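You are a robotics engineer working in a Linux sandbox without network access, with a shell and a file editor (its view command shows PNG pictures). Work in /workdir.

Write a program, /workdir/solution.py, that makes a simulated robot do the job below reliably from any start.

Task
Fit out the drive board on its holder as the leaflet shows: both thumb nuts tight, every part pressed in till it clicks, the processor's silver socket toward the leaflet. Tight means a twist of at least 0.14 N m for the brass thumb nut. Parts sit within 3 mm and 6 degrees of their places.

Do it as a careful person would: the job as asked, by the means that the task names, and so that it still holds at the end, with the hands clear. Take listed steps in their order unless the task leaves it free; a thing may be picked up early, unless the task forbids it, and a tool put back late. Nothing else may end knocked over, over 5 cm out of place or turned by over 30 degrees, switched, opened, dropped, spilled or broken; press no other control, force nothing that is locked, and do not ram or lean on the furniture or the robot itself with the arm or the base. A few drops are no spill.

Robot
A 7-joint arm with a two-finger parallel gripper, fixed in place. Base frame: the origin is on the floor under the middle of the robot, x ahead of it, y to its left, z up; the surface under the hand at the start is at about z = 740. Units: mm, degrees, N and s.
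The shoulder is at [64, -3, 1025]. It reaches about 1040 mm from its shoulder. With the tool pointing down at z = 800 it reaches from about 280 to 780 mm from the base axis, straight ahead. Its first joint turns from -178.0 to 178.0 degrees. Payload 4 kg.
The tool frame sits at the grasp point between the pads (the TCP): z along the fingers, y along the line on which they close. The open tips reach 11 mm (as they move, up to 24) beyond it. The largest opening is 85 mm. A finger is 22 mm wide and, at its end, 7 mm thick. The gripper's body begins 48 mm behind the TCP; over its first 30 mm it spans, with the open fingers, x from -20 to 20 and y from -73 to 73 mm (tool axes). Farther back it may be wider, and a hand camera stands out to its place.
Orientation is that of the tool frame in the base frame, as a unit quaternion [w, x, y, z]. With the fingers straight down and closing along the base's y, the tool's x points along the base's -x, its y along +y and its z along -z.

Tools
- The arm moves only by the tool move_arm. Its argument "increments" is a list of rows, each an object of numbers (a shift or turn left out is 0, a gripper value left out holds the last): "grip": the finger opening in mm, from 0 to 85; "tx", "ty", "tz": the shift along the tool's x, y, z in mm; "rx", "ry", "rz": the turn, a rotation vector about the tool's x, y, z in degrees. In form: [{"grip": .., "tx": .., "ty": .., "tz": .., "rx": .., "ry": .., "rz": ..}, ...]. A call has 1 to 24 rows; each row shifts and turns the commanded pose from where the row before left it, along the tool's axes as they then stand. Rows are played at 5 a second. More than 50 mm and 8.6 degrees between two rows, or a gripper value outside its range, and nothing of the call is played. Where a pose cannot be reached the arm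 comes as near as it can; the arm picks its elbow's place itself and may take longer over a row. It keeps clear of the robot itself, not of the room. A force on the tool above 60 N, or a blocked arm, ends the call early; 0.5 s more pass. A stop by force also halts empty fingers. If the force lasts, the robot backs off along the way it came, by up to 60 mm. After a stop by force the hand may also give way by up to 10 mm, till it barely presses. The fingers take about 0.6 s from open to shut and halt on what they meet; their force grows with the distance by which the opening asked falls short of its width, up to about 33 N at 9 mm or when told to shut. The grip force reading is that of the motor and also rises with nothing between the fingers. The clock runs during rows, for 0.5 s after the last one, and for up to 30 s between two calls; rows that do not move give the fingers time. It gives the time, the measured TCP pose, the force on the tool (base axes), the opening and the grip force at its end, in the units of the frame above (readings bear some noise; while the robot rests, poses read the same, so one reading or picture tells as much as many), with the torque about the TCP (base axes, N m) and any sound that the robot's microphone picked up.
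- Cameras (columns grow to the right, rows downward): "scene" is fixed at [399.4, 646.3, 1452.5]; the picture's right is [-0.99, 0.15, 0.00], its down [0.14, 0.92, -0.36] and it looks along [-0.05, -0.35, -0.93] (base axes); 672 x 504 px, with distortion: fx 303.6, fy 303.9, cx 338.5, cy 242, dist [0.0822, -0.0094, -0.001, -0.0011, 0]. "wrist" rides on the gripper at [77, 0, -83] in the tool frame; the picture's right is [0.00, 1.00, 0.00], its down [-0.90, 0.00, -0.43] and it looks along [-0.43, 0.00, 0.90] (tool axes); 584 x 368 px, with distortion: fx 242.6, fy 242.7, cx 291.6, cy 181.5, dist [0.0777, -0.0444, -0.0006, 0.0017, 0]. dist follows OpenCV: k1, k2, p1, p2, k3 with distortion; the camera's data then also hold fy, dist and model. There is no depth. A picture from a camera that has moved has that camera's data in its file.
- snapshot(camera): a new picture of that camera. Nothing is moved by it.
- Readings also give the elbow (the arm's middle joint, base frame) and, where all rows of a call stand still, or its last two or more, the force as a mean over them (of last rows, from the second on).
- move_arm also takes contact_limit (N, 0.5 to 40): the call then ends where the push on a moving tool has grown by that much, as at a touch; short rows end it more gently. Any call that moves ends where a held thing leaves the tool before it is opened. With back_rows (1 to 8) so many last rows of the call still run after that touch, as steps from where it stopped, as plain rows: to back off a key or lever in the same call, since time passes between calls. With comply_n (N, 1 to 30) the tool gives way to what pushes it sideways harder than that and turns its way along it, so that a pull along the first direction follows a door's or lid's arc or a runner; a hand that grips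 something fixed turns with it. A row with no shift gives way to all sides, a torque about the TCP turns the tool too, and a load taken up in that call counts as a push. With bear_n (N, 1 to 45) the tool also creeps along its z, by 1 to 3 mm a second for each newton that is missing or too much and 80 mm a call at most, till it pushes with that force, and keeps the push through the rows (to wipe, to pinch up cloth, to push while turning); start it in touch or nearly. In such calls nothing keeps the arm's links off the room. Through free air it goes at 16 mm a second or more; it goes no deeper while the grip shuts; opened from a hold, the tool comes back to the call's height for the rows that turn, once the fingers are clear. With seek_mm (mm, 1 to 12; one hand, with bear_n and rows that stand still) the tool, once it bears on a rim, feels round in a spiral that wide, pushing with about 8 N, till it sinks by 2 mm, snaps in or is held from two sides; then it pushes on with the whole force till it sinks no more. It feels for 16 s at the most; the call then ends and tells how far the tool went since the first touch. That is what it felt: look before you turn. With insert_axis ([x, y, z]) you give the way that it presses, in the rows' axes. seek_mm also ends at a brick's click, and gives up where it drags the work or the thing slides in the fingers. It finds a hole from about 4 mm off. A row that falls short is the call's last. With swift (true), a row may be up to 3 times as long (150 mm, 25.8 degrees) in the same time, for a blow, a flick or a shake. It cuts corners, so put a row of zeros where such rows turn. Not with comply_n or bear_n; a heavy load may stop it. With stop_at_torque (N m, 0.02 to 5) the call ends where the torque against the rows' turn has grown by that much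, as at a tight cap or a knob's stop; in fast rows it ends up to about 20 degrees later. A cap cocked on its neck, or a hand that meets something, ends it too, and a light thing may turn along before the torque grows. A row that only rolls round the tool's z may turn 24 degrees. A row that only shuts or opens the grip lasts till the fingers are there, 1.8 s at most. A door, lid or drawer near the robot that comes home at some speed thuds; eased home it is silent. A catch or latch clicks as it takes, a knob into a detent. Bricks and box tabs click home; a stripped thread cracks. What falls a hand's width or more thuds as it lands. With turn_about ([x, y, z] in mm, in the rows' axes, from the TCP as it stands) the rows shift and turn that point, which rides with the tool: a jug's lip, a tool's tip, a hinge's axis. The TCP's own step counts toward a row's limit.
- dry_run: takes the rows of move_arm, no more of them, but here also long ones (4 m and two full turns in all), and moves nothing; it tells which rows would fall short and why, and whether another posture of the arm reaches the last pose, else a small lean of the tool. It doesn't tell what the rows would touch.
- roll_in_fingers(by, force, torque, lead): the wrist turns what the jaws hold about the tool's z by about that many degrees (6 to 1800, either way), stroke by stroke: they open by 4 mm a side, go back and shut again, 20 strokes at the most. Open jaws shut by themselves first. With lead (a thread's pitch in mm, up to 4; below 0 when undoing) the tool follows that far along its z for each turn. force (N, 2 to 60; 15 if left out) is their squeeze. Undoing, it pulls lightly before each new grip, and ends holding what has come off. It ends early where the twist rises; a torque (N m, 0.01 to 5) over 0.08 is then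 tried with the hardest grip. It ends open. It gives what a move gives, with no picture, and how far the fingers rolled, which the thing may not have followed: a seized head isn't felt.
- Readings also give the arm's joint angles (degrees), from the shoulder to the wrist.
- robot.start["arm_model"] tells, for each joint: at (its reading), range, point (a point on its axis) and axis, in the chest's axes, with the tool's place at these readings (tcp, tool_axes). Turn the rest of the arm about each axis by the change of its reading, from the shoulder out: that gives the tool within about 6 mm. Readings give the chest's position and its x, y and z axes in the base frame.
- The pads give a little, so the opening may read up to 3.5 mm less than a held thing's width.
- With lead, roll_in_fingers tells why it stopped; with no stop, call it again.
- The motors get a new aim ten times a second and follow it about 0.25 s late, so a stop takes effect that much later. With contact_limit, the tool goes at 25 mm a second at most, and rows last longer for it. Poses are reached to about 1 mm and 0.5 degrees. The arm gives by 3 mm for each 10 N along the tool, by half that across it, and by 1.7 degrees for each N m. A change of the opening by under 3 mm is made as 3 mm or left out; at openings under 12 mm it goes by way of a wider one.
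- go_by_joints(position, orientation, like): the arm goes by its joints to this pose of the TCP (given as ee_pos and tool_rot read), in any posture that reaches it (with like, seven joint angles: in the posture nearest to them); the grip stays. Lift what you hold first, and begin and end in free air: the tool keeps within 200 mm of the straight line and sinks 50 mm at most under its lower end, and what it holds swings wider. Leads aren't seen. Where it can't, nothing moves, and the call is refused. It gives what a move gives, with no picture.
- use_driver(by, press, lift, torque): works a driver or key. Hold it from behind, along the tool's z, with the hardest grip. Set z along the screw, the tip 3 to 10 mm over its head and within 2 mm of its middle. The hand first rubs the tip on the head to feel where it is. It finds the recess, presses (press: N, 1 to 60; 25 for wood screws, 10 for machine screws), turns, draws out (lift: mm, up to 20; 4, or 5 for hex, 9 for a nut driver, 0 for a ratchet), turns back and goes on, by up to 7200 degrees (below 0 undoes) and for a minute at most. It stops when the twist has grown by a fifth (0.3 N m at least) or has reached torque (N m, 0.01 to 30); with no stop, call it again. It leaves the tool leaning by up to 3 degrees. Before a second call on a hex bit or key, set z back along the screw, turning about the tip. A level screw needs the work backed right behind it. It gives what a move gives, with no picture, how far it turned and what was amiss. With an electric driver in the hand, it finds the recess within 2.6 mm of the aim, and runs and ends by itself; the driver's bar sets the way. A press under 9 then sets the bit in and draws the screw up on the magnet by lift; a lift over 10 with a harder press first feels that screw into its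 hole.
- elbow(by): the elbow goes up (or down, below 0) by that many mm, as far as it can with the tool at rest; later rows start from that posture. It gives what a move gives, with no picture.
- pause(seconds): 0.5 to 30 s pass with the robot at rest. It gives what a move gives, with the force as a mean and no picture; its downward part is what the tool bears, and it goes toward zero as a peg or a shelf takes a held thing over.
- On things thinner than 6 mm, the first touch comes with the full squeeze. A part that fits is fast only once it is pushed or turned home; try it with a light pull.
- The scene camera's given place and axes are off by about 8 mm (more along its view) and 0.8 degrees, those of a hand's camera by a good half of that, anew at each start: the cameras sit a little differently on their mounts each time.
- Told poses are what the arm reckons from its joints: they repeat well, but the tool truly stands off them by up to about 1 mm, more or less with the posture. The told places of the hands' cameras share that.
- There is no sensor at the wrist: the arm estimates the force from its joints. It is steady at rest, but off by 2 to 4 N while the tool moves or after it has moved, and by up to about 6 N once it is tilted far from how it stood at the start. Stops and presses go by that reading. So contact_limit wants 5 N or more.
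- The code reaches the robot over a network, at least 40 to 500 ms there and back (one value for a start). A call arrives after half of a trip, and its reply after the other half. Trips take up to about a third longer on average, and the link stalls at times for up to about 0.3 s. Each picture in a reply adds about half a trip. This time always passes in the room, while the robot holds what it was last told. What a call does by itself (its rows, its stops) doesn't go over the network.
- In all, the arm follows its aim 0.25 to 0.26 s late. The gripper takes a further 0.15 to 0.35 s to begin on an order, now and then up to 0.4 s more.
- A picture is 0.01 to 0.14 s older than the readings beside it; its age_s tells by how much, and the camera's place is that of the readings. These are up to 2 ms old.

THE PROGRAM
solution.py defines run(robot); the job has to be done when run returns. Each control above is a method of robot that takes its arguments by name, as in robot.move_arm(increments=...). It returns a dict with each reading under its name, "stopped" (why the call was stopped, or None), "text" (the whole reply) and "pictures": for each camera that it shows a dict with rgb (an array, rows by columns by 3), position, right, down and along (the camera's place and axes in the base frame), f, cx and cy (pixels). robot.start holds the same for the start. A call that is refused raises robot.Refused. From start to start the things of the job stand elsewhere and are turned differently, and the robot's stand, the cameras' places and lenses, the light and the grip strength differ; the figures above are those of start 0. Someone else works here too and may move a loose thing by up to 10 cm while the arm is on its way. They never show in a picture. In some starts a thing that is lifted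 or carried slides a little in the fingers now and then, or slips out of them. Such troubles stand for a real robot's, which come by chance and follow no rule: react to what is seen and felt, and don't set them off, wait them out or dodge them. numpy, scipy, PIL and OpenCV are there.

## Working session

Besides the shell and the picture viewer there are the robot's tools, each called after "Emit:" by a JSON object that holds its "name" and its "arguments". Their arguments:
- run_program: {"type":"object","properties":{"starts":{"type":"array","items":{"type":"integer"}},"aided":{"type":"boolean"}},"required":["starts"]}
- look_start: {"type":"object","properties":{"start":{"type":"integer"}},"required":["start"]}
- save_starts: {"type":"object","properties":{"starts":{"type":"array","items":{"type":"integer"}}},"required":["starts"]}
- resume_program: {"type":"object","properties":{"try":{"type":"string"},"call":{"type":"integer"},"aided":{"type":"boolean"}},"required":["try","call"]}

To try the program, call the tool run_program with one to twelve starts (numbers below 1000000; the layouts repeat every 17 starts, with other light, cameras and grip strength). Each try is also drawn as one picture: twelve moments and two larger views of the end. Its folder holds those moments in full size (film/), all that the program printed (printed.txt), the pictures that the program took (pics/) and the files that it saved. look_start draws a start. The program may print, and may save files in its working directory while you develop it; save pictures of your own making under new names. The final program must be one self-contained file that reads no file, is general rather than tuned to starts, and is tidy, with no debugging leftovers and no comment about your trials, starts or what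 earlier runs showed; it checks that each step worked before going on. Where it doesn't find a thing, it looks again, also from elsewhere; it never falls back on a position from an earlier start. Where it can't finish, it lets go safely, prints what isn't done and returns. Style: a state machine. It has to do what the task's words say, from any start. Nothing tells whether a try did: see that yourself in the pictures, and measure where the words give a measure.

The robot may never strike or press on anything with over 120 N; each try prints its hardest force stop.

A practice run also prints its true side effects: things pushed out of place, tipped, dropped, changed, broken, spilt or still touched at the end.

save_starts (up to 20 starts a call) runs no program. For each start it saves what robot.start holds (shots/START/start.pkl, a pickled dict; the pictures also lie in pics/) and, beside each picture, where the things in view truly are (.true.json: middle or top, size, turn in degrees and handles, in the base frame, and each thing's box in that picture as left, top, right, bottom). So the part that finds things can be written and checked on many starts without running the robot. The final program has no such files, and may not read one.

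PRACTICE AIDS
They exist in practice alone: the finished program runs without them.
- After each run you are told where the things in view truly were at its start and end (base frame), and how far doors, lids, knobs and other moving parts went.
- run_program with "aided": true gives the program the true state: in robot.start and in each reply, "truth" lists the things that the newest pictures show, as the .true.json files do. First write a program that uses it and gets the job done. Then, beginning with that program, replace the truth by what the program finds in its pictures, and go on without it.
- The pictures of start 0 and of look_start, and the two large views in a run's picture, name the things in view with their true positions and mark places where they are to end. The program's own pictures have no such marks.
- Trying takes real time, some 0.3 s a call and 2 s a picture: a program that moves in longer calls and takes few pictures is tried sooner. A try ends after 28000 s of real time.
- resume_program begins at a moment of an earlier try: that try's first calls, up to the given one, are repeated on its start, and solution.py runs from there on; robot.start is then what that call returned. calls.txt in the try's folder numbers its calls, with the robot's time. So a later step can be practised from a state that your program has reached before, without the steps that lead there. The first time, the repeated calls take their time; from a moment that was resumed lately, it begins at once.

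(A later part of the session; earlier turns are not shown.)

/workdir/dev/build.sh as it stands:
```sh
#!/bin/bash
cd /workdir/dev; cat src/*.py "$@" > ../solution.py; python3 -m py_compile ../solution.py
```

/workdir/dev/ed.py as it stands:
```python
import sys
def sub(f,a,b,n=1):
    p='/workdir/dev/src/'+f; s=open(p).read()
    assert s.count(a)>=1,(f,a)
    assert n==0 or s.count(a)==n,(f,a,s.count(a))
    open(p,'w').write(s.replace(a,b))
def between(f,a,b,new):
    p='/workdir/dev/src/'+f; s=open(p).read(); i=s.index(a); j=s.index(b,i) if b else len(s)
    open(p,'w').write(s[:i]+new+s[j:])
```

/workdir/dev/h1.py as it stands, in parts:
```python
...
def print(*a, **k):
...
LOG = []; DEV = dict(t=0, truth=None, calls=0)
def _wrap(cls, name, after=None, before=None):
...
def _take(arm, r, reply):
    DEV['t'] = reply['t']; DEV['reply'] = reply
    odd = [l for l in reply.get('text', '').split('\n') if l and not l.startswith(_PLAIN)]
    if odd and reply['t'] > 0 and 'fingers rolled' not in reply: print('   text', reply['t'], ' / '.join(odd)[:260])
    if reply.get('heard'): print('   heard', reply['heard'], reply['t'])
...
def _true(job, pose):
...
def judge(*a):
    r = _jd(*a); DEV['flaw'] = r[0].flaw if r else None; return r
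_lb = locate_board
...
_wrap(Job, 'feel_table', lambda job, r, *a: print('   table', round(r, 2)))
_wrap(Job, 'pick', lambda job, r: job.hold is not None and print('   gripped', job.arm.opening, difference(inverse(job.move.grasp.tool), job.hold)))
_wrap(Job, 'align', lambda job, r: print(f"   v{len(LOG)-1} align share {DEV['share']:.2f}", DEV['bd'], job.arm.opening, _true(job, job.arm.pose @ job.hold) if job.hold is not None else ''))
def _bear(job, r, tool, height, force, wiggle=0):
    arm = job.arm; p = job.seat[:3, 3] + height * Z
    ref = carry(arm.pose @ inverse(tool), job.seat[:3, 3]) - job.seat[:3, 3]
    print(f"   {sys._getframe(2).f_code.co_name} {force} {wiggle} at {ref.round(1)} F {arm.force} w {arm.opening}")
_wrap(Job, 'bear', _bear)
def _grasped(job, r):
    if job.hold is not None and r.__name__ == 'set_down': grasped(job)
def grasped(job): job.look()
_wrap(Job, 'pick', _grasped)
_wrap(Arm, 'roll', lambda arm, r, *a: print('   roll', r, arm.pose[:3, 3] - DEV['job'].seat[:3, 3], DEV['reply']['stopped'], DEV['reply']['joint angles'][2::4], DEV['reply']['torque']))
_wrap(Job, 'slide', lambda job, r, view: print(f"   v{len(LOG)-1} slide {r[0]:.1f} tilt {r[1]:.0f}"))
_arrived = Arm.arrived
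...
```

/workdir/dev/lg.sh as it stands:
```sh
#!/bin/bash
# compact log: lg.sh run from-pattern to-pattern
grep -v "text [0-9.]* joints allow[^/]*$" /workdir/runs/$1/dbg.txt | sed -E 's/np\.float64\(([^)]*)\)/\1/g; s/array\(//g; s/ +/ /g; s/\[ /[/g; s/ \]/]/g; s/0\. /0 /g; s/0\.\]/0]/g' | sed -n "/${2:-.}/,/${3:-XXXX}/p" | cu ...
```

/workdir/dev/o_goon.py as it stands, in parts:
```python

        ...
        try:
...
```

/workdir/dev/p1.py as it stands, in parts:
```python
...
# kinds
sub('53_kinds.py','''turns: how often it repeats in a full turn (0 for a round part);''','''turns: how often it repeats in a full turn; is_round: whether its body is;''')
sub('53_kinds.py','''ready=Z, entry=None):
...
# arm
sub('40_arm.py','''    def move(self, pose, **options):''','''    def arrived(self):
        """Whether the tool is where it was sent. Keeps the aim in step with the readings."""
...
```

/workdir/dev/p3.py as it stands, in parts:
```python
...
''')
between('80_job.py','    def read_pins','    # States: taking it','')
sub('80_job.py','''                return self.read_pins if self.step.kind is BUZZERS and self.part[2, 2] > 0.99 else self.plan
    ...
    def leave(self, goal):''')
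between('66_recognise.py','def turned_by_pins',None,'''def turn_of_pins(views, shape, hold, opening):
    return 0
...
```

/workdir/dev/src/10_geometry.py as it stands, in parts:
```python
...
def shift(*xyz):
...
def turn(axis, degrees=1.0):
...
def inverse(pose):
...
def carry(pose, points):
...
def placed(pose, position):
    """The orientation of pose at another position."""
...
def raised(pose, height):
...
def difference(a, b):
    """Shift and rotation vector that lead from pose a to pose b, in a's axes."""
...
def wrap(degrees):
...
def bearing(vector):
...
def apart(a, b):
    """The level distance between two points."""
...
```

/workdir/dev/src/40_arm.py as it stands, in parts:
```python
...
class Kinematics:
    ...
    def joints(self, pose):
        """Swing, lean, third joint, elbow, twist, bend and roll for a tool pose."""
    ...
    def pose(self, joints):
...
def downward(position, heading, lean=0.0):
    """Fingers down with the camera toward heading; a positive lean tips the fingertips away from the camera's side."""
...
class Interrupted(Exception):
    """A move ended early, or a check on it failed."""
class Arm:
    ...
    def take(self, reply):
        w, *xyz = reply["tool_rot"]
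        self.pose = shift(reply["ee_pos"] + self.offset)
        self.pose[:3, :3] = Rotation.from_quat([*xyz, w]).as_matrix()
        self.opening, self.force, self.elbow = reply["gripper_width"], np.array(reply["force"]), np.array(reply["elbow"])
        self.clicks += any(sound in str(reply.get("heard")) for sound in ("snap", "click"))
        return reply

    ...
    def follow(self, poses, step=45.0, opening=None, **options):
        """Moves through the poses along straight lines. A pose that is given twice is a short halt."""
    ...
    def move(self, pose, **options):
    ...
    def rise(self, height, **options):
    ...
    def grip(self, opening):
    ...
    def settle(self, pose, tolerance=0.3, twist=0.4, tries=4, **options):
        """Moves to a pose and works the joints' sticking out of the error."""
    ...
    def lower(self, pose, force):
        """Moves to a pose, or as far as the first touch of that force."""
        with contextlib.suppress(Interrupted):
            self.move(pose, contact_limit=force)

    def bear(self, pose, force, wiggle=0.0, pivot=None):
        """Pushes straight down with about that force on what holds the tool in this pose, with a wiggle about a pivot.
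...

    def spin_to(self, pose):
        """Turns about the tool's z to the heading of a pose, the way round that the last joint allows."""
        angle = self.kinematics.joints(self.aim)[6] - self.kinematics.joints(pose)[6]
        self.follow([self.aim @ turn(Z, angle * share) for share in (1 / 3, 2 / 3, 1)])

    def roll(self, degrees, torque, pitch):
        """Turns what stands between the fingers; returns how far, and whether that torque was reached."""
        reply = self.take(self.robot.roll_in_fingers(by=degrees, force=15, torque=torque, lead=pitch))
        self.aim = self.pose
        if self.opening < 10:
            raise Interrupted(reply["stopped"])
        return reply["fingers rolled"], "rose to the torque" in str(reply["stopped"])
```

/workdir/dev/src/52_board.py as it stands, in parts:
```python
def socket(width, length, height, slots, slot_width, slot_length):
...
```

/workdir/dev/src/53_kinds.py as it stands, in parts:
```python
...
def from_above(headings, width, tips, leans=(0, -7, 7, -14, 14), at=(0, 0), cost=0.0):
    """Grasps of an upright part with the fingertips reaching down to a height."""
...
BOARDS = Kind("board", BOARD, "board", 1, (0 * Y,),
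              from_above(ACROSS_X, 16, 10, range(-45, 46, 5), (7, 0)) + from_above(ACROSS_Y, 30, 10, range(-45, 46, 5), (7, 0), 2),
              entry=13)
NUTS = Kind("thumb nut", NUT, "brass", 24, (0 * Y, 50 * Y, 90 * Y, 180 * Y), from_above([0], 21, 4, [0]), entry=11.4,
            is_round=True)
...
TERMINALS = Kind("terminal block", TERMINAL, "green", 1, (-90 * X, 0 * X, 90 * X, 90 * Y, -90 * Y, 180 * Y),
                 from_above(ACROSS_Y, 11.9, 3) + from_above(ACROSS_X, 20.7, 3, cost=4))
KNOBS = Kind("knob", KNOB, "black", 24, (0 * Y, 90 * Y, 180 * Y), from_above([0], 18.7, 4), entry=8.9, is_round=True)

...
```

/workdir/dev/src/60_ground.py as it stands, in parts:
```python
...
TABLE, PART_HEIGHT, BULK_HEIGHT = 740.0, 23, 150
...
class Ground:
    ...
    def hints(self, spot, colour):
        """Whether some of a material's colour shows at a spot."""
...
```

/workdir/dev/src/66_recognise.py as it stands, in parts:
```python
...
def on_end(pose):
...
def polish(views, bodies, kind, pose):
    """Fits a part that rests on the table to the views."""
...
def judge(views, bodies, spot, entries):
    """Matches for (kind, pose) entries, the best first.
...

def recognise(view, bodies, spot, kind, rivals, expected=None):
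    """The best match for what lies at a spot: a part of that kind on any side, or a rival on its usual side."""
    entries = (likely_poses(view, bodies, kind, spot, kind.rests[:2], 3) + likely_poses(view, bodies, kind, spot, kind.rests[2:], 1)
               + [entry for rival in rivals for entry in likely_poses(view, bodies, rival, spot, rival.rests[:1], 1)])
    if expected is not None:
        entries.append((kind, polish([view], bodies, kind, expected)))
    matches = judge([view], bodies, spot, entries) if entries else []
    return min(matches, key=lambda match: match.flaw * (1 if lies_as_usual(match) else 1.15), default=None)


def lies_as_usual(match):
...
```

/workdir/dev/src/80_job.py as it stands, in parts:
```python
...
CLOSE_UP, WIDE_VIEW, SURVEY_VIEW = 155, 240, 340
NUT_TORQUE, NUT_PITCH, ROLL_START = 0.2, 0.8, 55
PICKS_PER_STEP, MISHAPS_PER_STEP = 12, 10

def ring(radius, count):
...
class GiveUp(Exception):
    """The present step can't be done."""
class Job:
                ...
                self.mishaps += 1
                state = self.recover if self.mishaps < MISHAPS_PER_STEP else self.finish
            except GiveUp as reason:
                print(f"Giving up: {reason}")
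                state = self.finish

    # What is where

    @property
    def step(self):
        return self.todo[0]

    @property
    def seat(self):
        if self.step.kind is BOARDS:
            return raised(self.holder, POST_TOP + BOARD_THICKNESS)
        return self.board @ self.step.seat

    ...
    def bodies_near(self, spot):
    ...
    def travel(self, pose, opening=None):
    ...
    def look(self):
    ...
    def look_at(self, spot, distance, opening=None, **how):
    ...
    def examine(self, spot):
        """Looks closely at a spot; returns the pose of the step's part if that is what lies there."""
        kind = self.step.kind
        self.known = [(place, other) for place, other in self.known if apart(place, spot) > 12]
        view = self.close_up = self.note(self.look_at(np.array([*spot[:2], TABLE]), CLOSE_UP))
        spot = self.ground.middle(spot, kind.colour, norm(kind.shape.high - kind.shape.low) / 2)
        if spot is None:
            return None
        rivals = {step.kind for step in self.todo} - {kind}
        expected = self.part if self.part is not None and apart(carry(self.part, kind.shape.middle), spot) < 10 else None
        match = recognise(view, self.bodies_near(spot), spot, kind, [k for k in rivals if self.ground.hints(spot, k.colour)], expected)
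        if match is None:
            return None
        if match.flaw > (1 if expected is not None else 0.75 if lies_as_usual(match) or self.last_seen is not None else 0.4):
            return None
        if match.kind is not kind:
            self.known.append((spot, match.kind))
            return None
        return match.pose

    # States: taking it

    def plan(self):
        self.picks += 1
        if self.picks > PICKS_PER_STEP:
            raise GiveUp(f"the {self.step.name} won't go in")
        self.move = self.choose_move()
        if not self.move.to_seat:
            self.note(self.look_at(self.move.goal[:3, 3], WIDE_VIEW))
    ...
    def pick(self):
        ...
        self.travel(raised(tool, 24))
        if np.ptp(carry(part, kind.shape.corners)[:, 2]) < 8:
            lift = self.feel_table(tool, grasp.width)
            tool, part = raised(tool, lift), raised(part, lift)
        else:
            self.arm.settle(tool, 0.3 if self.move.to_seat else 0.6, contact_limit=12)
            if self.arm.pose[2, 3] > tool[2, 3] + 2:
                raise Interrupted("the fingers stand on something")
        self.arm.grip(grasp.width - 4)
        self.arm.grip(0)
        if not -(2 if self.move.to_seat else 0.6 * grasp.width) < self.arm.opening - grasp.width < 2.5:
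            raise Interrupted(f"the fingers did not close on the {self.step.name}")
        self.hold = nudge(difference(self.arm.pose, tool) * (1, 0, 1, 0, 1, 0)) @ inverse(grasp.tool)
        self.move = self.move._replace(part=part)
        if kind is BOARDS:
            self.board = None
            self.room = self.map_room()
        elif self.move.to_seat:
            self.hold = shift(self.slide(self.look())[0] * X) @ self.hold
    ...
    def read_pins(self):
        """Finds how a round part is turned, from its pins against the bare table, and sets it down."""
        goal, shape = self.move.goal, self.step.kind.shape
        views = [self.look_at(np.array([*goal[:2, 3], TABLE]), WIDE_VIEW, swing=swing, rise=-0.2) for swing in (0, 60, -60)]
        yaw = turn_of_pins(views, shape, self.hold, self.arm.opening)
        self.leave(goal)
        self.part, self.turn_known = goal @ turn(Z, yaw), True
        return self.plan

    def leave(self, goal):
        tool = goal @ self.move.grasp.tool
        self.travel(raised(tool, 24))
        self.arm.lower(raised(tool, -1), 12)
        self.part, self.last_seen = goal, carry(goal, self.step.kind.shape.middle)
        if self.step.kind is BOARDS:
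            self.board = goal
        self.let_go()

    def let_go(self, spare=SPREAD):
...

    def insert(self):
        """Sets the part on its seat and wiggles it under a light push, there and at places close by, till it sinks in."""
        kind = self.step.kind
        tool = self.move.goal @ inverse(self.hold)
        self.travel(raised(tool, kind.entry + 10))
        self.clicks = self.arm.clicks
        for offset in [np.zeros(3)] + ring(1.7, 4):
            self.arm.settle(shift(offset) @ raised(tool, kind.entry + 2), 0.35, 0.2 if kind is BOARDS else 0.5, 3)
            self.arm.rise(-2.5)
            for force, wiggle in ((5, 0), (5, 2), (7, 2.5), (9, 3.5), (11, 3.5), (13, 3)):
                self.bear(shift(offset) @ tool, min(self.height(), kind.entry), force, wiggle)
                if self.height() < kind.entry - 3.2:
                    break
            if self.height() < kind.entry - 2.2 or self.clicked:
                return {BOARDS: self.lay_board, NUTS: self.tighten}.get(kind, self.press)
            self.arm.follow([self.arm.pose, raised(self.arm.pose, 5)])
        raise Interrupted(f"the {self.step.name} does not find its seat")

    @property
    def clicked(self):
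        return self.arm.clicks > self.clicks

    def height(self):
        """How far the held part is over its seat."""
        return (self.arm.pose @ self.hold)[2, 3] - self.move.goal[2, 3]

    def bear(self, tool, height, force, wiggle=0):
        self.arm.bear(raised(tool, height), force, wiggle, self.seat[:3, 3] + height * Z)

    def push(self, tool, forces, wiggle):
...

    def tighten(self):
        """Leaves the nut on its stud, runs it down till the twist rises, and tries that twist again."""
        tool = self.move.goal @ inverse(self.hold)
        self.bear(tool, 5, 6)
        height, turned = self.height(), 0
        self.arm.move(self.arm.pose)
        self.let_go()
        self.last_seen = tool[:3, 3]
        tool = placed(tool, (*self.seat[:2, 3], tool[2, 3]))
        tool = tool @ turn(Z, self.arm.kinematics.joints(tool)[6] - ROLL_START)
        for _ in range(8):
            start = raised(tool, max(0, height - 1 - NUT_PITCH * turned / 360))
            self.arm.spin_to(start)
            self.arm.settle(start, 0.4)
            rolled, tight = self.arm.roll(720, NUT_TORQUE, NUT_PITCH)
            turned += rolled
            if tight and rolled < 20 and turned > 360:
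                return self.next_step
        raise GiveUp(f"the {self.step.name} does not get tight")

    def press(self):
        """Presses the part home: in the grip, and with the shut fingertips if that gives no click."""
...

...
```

```bash
cd /workdir/dev; W=135 ./lg.sh 039_start64 "plan white" "white driver: FIT" ; W=135 ./lg.sh 039_start57 "recover first" "Fitted" | grep -E "plan|want"; cat src/60_ground.py
```

```text
[1014] plan white driver: put c9 w20.3 lean 0>0 from [508.24 68.43] to [502.75 63.72]
 v65 refit ([-0.01, -0.15, 0.02, -0.14, -0 , -0.03]), 'err [-0.24 -0.83 0.38] yaw -163.0 tilt 103') flaw 0.29
 gripped 20.5 [0.71 0 -0 0 -0.34 0]
 v67 want white driver at [499.96 59.82]: ('white driver', 0.38, 'up', [-0.97, 0 , -0.22])) 3 4.1s
[1043] plan white driver: put c17 w20.3 lean 44>-59 from [502.55 63.82] to [500 180]
 v69 refit ([0.01, -0.06, -0.04, 0.53, -0 , 0.12]), 'err [-0.27 -0.79 0.38] yaw -127.0 tilt 103') flaw 0.41
 gripped 20.5 [-0 0 0.57 0 -0.07 0]
 text 1063.7 stopped in row 9: the held thing left the tool; the commanded pose is now the measured one
Interrupted: stopped in row 9: the held thing left the tool; the commanded pose is now the measured one
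[1064 v71] recover white driver
 v74 want white driver at [535.49 -59.17]: ('relay', 0.19, 'up', [-1., 0., 0])) 1 4.3s
 v75 want white driver at [473.7 -112.99]: ('fuse', 0.14, 'up', [-1., 0., 0])) 1 1.7s
 v76 want white driver at [728.65 102.95]: ('terminal block', 0.12, 'up', [0., -1., 0])) 3 5.7s
 v77 want white driver at [601.73 -188.33]: ('terminal block', 0.1, 'up', [0., -1., 0])) 3 2.4s
 v78 want white driver at [629.29 -355.59]: ('white driver', 0.98, 'up', [-0.97, 0 , -0.22])) 2 1.1s
 v79 want white driver at [219.44 163.94]: ('white driver', 1.72, 'up', [-0.97, 0 , -0.22])) 2 1.3s
 v80 want white driver at [219.11 -67.59]: ('white driver', 1.84, 'up', [-0.97, 0 , -0.22])) 2 1.2s
 v81 want white driver at [664.24 -240.11]: ('white driver', 1.72, 'up', [-0.97, 0 , -0.22])) 3 1.9s
 v82 want white driver at [579.47 -254.95]: ('white driver', 1.68, 'up', [-0.97, 0 , -0.22])) 4 1.9s
 v83 want white driver at [647.55 -241.45]: ('white driver', 1.76, 'up', [-0.97, 0 , -0.22])) 3 1.9s
 v84 want white driver at [554.69 -317.08]: ('white driver', 1.46, 'up', [0., 0., 1.])) 0 1.4s
 v85 want white driver at [567.02 -239.68]: ('relay', 1.87, 'up', [-1., 0., 0])) 2 2.2s
 v86 want white driver at [561.28 -267.46]: ('white driver', 1.82, 'up', [-0.97, 0 , -0.22])) 4 2.5s
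 v87 want white driver at [580.13 -256.63]: ('white driver', 1.75, 'up', [-0.97, 0 , -0.22])) 2 1.5s
 v88 want white driver at [580.1 -249.5]: ('relay', 1.66, 'up', [-1., 0., 0])) 4 2.1s
 v89 want white driver at [646.28 -272.44]: ('terminal block', 1.59, 'up', [0., -1., 0])) 3 1.8s
 v102 want white driver at [471.22 120.62]: ('buzzer', 0.03, 'up', [0., 0., 1.])) 2 3.6s
 v103 want white driver at [563.62 -113.65]: ('knob', 0.06, 'up', [0., 0., 1.])) 2 1.8s
 v104 want white driver at [534.91 -59.01]: ('relay', 0.19, 'up', [-1., 0., 0])) 1 4.3s
 v105 want white driver at [601.44 -188.43]: ('terminal block', 0.09, 'up', [0., -1., 0])) 3 2.3s
 v106 want white driver at [728.43 103.07]: ('terminal block', 0.1, 'up', [0., -1., 0])) 3 5.5s
 v107 want white driver at [629.09 -355.92]: ('white driver', 0.98, 'up', [-0.97, 0 , -0.22])) 2 1.2s
 v108 want white driver at [473.6 -113.4]: ('fuse', 0.16, 'up', [-1., 0., 0])) 1 1.6s
 v109 want white driver at [420.53 285.84]: ('white driver', 0.37, 'up', [-0.97, 0 , -0.22])) 3 1.9s
[1360] plan white driver: put c15 w20.3 lean 44>-59 from [424.1 283.18] to [480 300]
 v111 refit ([0.01, -0.09, -0.06, 0.59, -0 , 0.14]), 'err [0.48 -1.03 0.38] yaw 144.0 tilt 103') flaw 0.41
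 gripped 20.5 [-0.41 0 0.04 0 -0.13 0]
 v113 want white driver at [480.64 298.86]: ('white driver', 0.49, 'up', [0., 0., 1.])) 2 2.1s
[1393] plan white driver: FIT c2 w10 lean -0>0 from [480.05 299.23] to [657.01 58.81]
 v31 want thumb nut at [694.63 140.57]: ('thumb nut', 0.1, 'up', [-0.77, 0 , 0.64])) 2 4.9s
[217] plan first thumb nut: put c1 w20.7 lean 0>0 from [690.36 134.59] to [700.11 134.63]
 v35 want thumb nut at [700.21 141.76]: ('thumb nut', 0.16, 'up', [-0.77, 0 , 0.64])) 2 4.0s
[248] plan first thumb nut: put c-1 w20.7 lean -25>25 from [700.58 134.77] to [700 140]
 v39 want thumb nut at [700.4 142.02]: ('thumb nut', 0.27, 'up', [0., 0., 1.])) 1 3.5s
[276] plan first thumb nut: FIT c-4 w21 lean -0>-0 from [699.94 142.25] to [519.45 170.92]
# ---------------------------------------------------------------------------
# The table, on a millimetre grid
# ---------------------------------------------------------------------------

TABLE, PART_HEIGHT, BULK_HEIGHT = 740.0, 23, 150
# The leaflet's stand slopes up from this far behind the holder's middle.
LEAFLET_DISTANCE = 228


class Ground:
    """A mosaic of the table, where it is not bare, and how high things stand on it."""

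    CORNER, SIZE, LEVEL = np.array([100.0, -500.0]), (1000, 1400), TABLE + 7

    def __init__(self):
        self.colours = np.ones(self.SIZE + (3,), np.float32)
        self.clutter = np.ones(self.SIZE, bool)
        self.sharpness = np.zeros(self.SIZE, np.float32)

    def cells(self, points):
        return np.clip(np.round(points[..., :2] - self.CORNER), 0, np.subtract(self.SIZE, 1)).astype(int)

    def spot(self, row, column):
        return np.array([*(self.CORNER + (row, column)), TABLE])

    def footprint(self, shape, pose):
        """The cells under each solid of a body, as outlines for OpenCV, with the solid's top."""
        for corners in np.split(carry(pose, shape.corners), shape.first[1:]):
            yield cv2.convexHull(self.cells(corners)[:, ::-1].astype(np.int32)), corners[:, 2].max()

    def wipe(self, shape, pose, margin):
        """Takes a known body out of the clutter."""
        mask = np.zeros(self.SIZE, np.uint8)
        for outline, _ in self.footprint(shape, pose):
            cv2.fillConvexPoly(mask, outline, 1)
        self.clutter &= ~grown(mask > 0, margin)

    def add(self, view, bodies=()):
        """Enters a picture, apart from what the known bodies cover in it."""
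        usable = ~grown(view.silhouette(bodies), 2)
        usable[FREE_ROWS:] = False
        rows, columns = [np.arange(2, size, 5) + corner for size, corner in zip(self.SIZE, self.CORNER)]
        grid = np.dstack(np.broadcast_arrays(rows[:, None], columns, self.LEVEL))
        distance = np.linalg.norm(grid - view.camera[:3, 3], axis=2)
        coarse = np.dstack([view.pixels(grid), (view.camera[2, 3] - self.LEVEL) / distance, distance])
        fine = cv2.resize(coarse.astype(np.float32), self.SIZE[::-1], interpolation=cv2.INTER_LINEAR)
        pixels, steepness, sharpness = np.ascontiguousarray(fine[..., :2]), fine[..., 2], fine[..., 2] ** 3 / fine[..., 3]
        seen, busy = [cv2.remap(mask.astype(np.float32), pixels, None, cv2.INTER_LINEAR) > share
                      for mask, share in ((usable, 0.9), (view.busy, 0.5))]
        seen &= steepness > 0.62
        overhead = steepness > 0.87
        self.clutter[seen] = (busy & (self.clutter | overhead))[seen]
        better = seen & (overhead | (sharpness > self.sharpness))
        self.colours[better] = cv2.remap(view.ratio, pixels, None, cv2.INTER_LINEAR)[better]
        self.sharpness[better] = sharpness[better]

    def bulky(self):
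        """The clutter that is too large to be loose parts."""
        solid = cv2.morphologyEx(self.clutter.astype(np.uint8), cv2.MORPH_CLOSE, np.ones((3, 3)))
        solid = cv2.morphologyEx(solid, cv2.MORPH_OPEN, np.ones((5, 5)))
        _, labels, stats, _ = cv2.connectedComponentsWithStats(solid)
        return (stats[:, 4] > 1700)[labels] & (solid > 0)

    def candidates(self, colour, holder, centre, reach):
        """Spots before the leaflet where something small lies; those with that material's colour near the centre first."""
        weight = (0.1 + likeness(self.colours, colour)) * (self.clutter & (self.sharpness > 0))
        score = cv2.GaussianBlur(weight, (0, 0), 6) - 1.5 * cv2.blur(weight, (61, 61))
        along, behind = self.coordinates(holder)
        zone = (np.hypot(along, behind) < 520) & ((behind < LEAFLET_DISTANCE) | (along < -260))
        peaks = np.argwhere((score > 0.02) & (score >= cv2.dilate(score, np.ones((29, 29)))) & zone)
        bulky = grown(self.bulky(), 12)

        def promise(cell):
            return score[cell] * (0.1 if bulky[cell] else 1) / (1 + (apart(self.spot(*cell), centre) / reach) ** 6)

        return [self.spot(*cell) for cell in sorted(map(tuple, peaks), key=promise, reverse=True)]

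    def middle(self, spot, colour, radius):
        """The middle of the thing that lies at or near a spot, or None where the table is bare."""
        low = np.maximum(self.cells(spot) - 40, 0)
        near = np.s_[low[0]:low[0] + 81, low[1]:low[1] + 81]
        clutter = cv2.morphologyEx(self.clutter[near].astype(np.uint8), cv2.MORPH_CLOSE, np.ones((3, 3)))
        _, labels, stats, _ = cv2.connectedComponentsWithStats(cv2.morphologyEx(clutter, cv2.MORPH_OPEN, np.ones((3, 3))))
        cells, centre = np.argwhere((labels > 0) & (stats[:, 4] > 50)[labels]), self.cells(spot) - low
        distances = np.linalg.norm(cells - centre, axis=1)
        if not (distances < 20).any():
            return None
        centre = cells[distances.argmin()]
        cells = np.argwhere(labels == labels[tuple(centre)])
        weights = 1 + 0.5 * likeness(self.colours[near], colour)[tuple(cells.T)]
        for _ in range(10):
            centre = np.average(cells, 0, weights * (np.linalg.norm(cells - centre, axis=1) < radius) + 1e-9)
        return self.spot(*(low + centre))

    def hints(self, spot, colour):
        """Whether some of a material's colour shows at a spot."""
        row, column = np.maximum(self.cells(spot) - 10, 0)
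        return likeness(self.colours[row:row + 21, column:column + 21], colour).mean() > 0.04

    def heights(self, bodies, holder, slack=0):
        """How high things may stand over each cell. With slack, unknown things are taken to be that much slimmer."""
        solid = cv2.morphologyEx(self.clutter.astype(np.uint8), cv2.MORPH_OPEN, np.ones((3, 3)))
        heights = TABLE + np.where(self.bulky(), BULK_HEIGHT, PART_HEIGHT * solid).astype(np.float32)
        heights = cv2.erode(heights, np.ones((2 * slack + 1,) * 2))
        tops = [entry for shape, pose in bodies for entry in self.footprint(shape, pose)]
        known = np.zeros_like(heights)
        for outline, top in sorted(tops, key=lambda entry: entry[1]):
            cv2.fillConvexPoly(known, outline, top)
        if holder is not None:
            along, behind = self.coordinates(holder)
            slope = np.clip(2.1 * (behind - LEAFLET_DISTANCE) + 15, 0, 290)
            known = np.maximum(known, TABLE + slope * ((behind > LEAFLET_DISTANCE) & (along > -260)))
        return np.maximum(heights, known).astype(np.float32)

    def coordinates(self, frame):
        """Each cell's x and y in a level frame."""
        rows, columns = np.ogrid[:self.SIZE[0], :self.SIZE[1]]
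        x, y = np.float32(rows + self.CORNER[0] - frame[0, 3]), np.float32(columns + self.CORNER[1] - frame[1, 3])
        return [x * np.float32(frame[0, axis]) + y * np.float32(frame[1, axis]) for axis in (0, 1)]

    def plates(self, mask, size):
        """Poses of the rectangles of about that size in a mask of the grid, the best match first."""
        def rounded(mask, operation, width):
            return cv2.morphologyEx(mask, operation, cv2.getStructuringElement(cv2.MORPH_ELLIPSE, (width, width)))
        mask = rounded(rounded(mask[::2, ::2].astype(np.uint8), cv2.MORPH_CLOSE, 3), cv2.MORPH_OPEN, 3)
        solid = np.zeros_like(mask)
        cv2.drawContours(solid, cv2.findContours(mask, cv2.RETR_EXTERNAL, cv2.CHAIN_APPROX_SIMPLE)[0], -1, 1, -1)
        found = []
        for contour in cv2.findContours(rounded(solid, cv2.MORPH_OPEN, 29), cv2.RETR_EXTERNAL, cv2.CHAIN_APPROX_NONE)[0]:
            corners = 2 * cv2.boxPoints(cv2.minAreaRect(contour))[:, ::-1]
            long, short = sorted([corners[1] - corners[0], corners[2] - corners[1]], key=norm, reverse=True)
            mismatch = np.abs(np.array([norm(long), norm(short)]) / size - 1).max()
            if mismatch < 0.2:
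                found.append((mismatch, shift(self.spot(*corners.mean(0))) @ turn(Z, bearing(long))))
        return [pose for _, pose in sorted(found, key=lambda entry: entry[0])]

    def holders(self):
        return self.plates((self.colours.mean(2) < 0.6) & (colourfulness(self.colours) < 0.15), HOLDER_SIZE)

    def boards(self):
        return self.plates(greenness(self.colours) > 0.05, BOARD_SIZE)


def likeness(image, material):
    """From 0 to 1, how well each pixel goes with a material's hue. Glare and shade change little of that."""
    light = image.mean(2)
    if material in ("black", "white"):
        return np.clip((0.75 - light) / 0.2, 0, 1) * np.clip((0.35 - colourfulness(image)) / 0.2, 0, 1)
    hue = np.float32(MATERIALS[material][0])
    tint, wanted = image - light[..., None], hue - hue.mean()
    strength = np.linalg.norm(tint, axis=2) + 1e-6
    agreement = tint @ wanted / (strength * norm(wanted))
    return np.exp((agreement - 1) / 0.03) * np.clip(strength / (0.5 * norm(wanted)), 0, 1) ** 2


def greenness(image):
    return image[..., 1] - (image[..., 0] + image[..., 2]) / 2
```

```bash
cd /workdir/dev; cp -r src src_old4; python3 - <<'EOF'
from ed import *
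# arm
sub('40_arm.py','''        self.opening, self.force, self.elbow = reply["gripper_width"], np.array(reply["force"]), np.array(reply["elbow"])
''','''        self.opening, self.force, self.elbow = reply["gripper_width"], np.array(reply["force"]), np.array(reply["elbow"])
        self.last_joint = reply["joint angles"][6]
''')
between('40_arm.py','    def spin_to',None,'''    def spin_to(self, pose):
        """Turns about the tool's z to the heading of a pose, the way round that the last joint allows."""
        rough = self.last_joint - self.kinematics.joints(pose)[6]
        angle = rough + wrap(difference(self.aim, pose)[5] - rough)
        self.follow([self.aim @ turn(Z, angle * share) for share in (1 / 3, 2 / 3, 1)])

    def roll(self, pose, degrees, squeeze, torque, pitch):
        """Turns what stands between the fingers in this pose; returns whether that torque was reached."""
        self.spin_to(pose)
        self.settle(pose, 0.4)
        reply = self.take(self.robot.roll_in_fingers(by=degrees, force=squeeze, torque=torque, lead=pitch))
        self.aim = self.pose
        self.spin_to(pose)
        if self.opening < 10:
            raise Interrupted(reply["stopped"])
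        return "rose to the torque" in str(reply["stopped"])


''')
sub('53_kinds.py','from_above([0], 18.7, 4), entry=8.9','from_above([0], 18.7, 4, [0]), entry=8.9')
sub('66_recognise.py','def recognise(view, bodies, spot, kind, rivals, expected=None):','def recognise(view, bodies, spot, kind, rivals, expected=None, handled=False):')
sub('66_recognise.py','''"""The best match for what lies at a spot: a part of that kind on any side, or a rival on its usual side."""''',
'''"""The best match for what lies at a spot: a part of that kind on any side, or a rival on its usual side.

    A part that has not been handled yet is unlikely to lie on another side."""''')
sub('66_recognise.py','(1 if lies_as_usual(match) else 1.15)','(1 if lies_as_usual(match) else 1.15 if handled else 1.6)')
f='80_job.py'
sub(f,'NUT_TORQUE, NUT_PITCH, ROLL_START = 0.2, 0.8, 55\n','''NUT_PITCH, NUT_TURNS, ROLL_START = 0.8, 6, 55
LIGHT_SQUEEZE, HARD_SQUEEZE, FIRM_TORQUE, ENOUGH_TORQUE = 15, 60, 0.25, 0.15
# Rising pushes, each with the size of its wiggle, that coax a part into its socket.
COAXING = ((5, 0), (5, 2), (7, 2.5), (9, 3.5), (11, 3.5), (13, 3), (15, 2.5))
KNOB_TURNS = (0, 30, 60, 90, 120, 150, 135, 105, 75, 45, 15, -15)
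''')
between(f,'        rivals = {step.kind for step in self.todo} - {kind}','    # States: taking it','''        rivals = [other for other in {step.kind for step in self.todo} - {kind} if self.ground.hints(spot, other.colour)]
        handled = self.last_seen is not None
        expected = self.part if handled and apart(carry(self.part, kind.shape.middle), spot) < 10 else None
        match = recognise(view, self.bodies_near(spot), spot, kind, rivals, expected, handled)
        if match is None or match.flaw > (1 if expected is not None else 0.75 if handled or lies_as_usual(match) else 0.3):
            return None
        if match.kind is not kind:
            self.known.append((spot, match.kind))
            return None
        return self.by_its_windows(match.pose, expected) if kind is TERMINALS and on_end(match.pose) else match.pose

    def by_its_windows(self, pose, expected):
        """A terminal block on end looks the same from above either way round; how it was left or a look at its side tells."""
        either, spot = [pose, pose @ turn(Z, 180)], np.array([*pose[:2, 3], TABLE])
        if expected is not None and on_end(expected) and not DEV.get('side'):
            return max(either, key=lambda turned: turned[:3, 0] @ expected[:3, 0])
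        slanting = max((downward(spot + 90 * Z, bearing(turned[:3, 1]), 35) for turned in either), key=self.arm.kinematics.leeway)
        view, bodies = self.look_at(spot, CLOSE_UP, like=slanting), self.bodies_near(spot)
        matches = judge([view], bodies, spot, [(TERMINALS, polish([view, self.close_up], bodies, TERMINALS, turned)) for turned in either])
        return matches[0].pose if matches else None

''')
sub(f,'''        self.arm.grip(grasp.width - 4)
        self.arm.grip(0)
''','''        with contextlib.suppress(Interrupted):
            self.arm.grip(grasp.width - 4)
        self.arm.grip(0)
''')
between(f,'        goal, shape = self.move.goal, self.step.kind.shape\n        views','    def leave','''        goal = self.move.goal
        for swing in (0, 60, -60):
            view = self.look_at(np.array([*goal[:2, 3], TABLE]), WIDE_VIEW, swing=swing, rise=-0.2)
            yaw, match = turn_of_pins(view, self.hold, self.arm.opening)
            if match > 0.75:
                self.leave(goal)
                self.part, self.turn_known = goal @ turn(Z, yaw), True
                return self.plan
        raise Interrupted("the buzzer's pins do not show")

''')
between(f,'    def insert(self):','    @property\n    def clicked','''    def insert(self):
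        """Tries the part at its seat and at places close by. The knob, whose flat-sided bore is hidden, is tried at every turn."""
        kind, goal = self.step.kind, self.move.goal
        self.travel(raised(goal @ inverse(self.hold), kind.entry + 10))
        self.clicks = self.arm.clicks
        if kind is KNOBS:
            for angle in np.multiply(KNOB_TURNS, -1 if self.arm.last_joint > 0 else 1):
                self.move = self.move._replace(goal=goal @ turn(Z, angle))
                if self.sinks(self.move.goal, COAXING[:4], 3.2):
                    return self.press
        elif any(self.sinks(shift(offset) @ goal, COAXING, 2.2) for offset in [np.zeros(3)] + ring(1.7, 4)):
            return {BOARDS: self.lay_board, NUTS: self.tighten}.get(kind, self.press)
        raise Interrupted(f"the {self.step.name} does not find its seat")

    def sinks(self, place, pushes, depth):
        """Sets the part on a place and wiggles it under rising pushes. Lifts it off again unless it goes in that deep."""
        kind, tool = self.step.kind, place @ inverse(self.hold)
        self.arm.settle(raised(tool, kind.entry + 2), 0.35, 0.2 if kind is BOARDS else 0.5, 3)
        self.arm.rise(-2.5)
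        for force, wiggle in pushes:
            self.bear(tool, min(self.height(), kind.entry), force, wiggle)
            if self.height() < kind.entry - 3.2:
                break
        if self.height() < kind.entry - depth or self.clicked:
            return True
        self.arm.follow([self.arm.pose, raised(self.arm.pose, 5)])
        return False

''')
between(f,'    def tighten(self):','    def press(self):','''    def tighten(self):
        """Leaves the nut on its stud, runs it down, turns it as firmly as the fingers can, and checks the twist that it takes."""
        tool = self.move.goal @ inverse(self.hold)
        self.bear(tool, 5, 6)
        self.arm.move(self.arm.pose)
        self.let_go()
        self.last_seen = tool[:3, 3]
        tool = placed(tool, (*self.seat[:2, 3], tool[2, 3]))
        tool = tool @ turn(Z, self.arm.kinematics.joints(tool)[6] - ROLL_START)
        for turns_left in range(NUT_TURNS, 0, -2):
            self.arm.roll(raised(tool, NUT_PITCH * turns_left - 1), 720, LIGHT_SQUEEZE, FIRM_TORQUE, NUT_PITCH)
        for _ in range(8):
            self.arm.roll(tool, 140, HARD_SQUEEZE, FIRM_TORQUE, NUT_PITCH)
            if self.arm.roll(tool, 45, HARD_SQUEEZE, ENOUGH_TORQUE, NUT_PITCH):
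                return self.next_step
        raise GiveUp(f"the {self.step.name} does not get tight")

''')
EOF
python3 - <<'EOF'
s=open('/workdir/dev/h1.py').read()
a=s.index("_wrap(Arm, 'roll'"); b=s.index("_wrap(Job, 'slide'")
s=s[:a]+'''def _rolled(arm, r, reply):
    if 'fingers rolled' in reply: DEV['roll'] = reply
_wrap(Arm, 'take', _rolled)
def _roll(arm, r, pose, *a):
    R = DEV['roll']; y = ''
    if DEV['truth'] is not None and a[0] < 700:
        y = [(t['centre'][2], t['yaw']) for t in DEV['job'].robot.snapshot(camera='wrist')['truth'] if 'nut' in t['name'] and apart(np.array(t['centre']), pose[:3, 3]) < 10]
    print('   roll', a[:3], R['fingers rolled'], r, (R['stopped'] or '')[:30] if not r else '', R['joint angles'][2::4], y)
_wrap(Arm, 'roll', _roll)
_tp = turn_of_pins
def turn_of_pins(view, hold, opening):
    r = _tp(view, hold, opening); job = DEV['job']
    T = [t for e in LOG if e['truth'] for t in e['truth'] if 'buzzer' in t['name'] and t['tilt'] < 3 and t['centre'][2] < 751]
    print('   pins', r[0], round(r[1], 2), 'err', T and round(wrap(2 * (r[0] - T[-1]['yaw'] + bearing(job.move.part[:3, 0]))) / 2))
    return r
_wrap(Job, 'by_its_windows', lambda job, r, pose, expected: print('   windows', DEV.get('flaws'), r is not None and (round(bearing(r[:3, 0])), _true(job, r)), expected is not None and round(bearing(expected[:3, 0]))))
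'''+s[b:]
s=s.replace("DEV['flaw'] = r[0].flaw if r else None; return r","DEV['flaw'] = r[0].flaw if r else None; DEV['flaws'] = [round(float(m.flaw), 2) for m in r[:2]]; return r")
s=s.replace("def _grasped(job, r):\n    if job.hold is not None and r.__name__ == 'set_down': grasped(job)\ndef grasped(job): job.look()\n_wrap(Job, 'pick', _grasped)\n","")
s=s.replace("sys._getframe(2).f_code.co_name}","sys._getframe(2).f_code.co_name.replace('sinks', 'insert')}")
s=s.replace("_wrap(Job, 'pick', lambda","def _pick(job, r):\n    job.hold is not None and print('   gripped', job.arm.opening, round(DEV['gf']), difference(inverse(job.move.grasp.tool), job.hold))\n_wrap(Job, 'pick', _pick)\n#_wrap(Job, 'pick', lambda")
s=s.replace("DEV['reply'] = reply","DEV['reply'] = reply; DEV['gf'] = reply['grip_force']")
open('/workdir/dev/h1.py','w').write(s)
EOF
cat > o_short.py <<'EOF'

STEPS = tuple(STEPS[i] for i in (0, 1, 7, 10, 12))
DEV['side'] = True
EOF
grep -n "last_seen\|self.part\b" src/80_job.py | head -50; ./build.sh h1.py o_goon.py o_short.py
```

```text
36:        self.part = self.last_seen = self.close_up = self.move = self.hold = None
159:            self.part = self.examine(spot)
160:            if self.part is not None:
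161:                self.last_seen = carry(self.part, self.step.kind.shape.middle)
175:                    self.part = self.board = pose
185:        if self.last_seen is not None:
186:            yield self.last_seen
188:                self.note(self.look_at(self.last_seen, WIDE_VIEW + 40, swing=swing))
190:        centre, reach = (self.holder[:3, 3], 340) if self.last_seen is None else (self.last_seen, 130)
212:        handled = self.last_seen is not None
213:        expected = self.part if handled and apart(carry(self.part, kind.shape.middle), spot) < 10 else None
246:        self.ground.wipe(kind.shape, self.part, 5)
249:            move = Planner(self.room, kind, self.seat, self.holder).next_move(self.part, self.turn_known)
334:                self.part, self.turn_known = goal @ turn(Z, yaw), True
342:        self.part, self.last_seen = goal, carry(goal, self.step.kind.shape.middle)
456:        self.last_seen = tool[:3, 3]
488:        self.part = self.last_seen = None
501:                self.last_seen = self.arm.pose[:3, 3]
```

```bash
cd /workdir/dev; python3 - <<'EOF'
from ed import *
sub('80_job.py','expected = self.part if handled and apart','expected = self.part if self.part is not None and apart')
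EOF
./build.sh h1.py o_goon.py o_short.py
```

```text
(no output)
```

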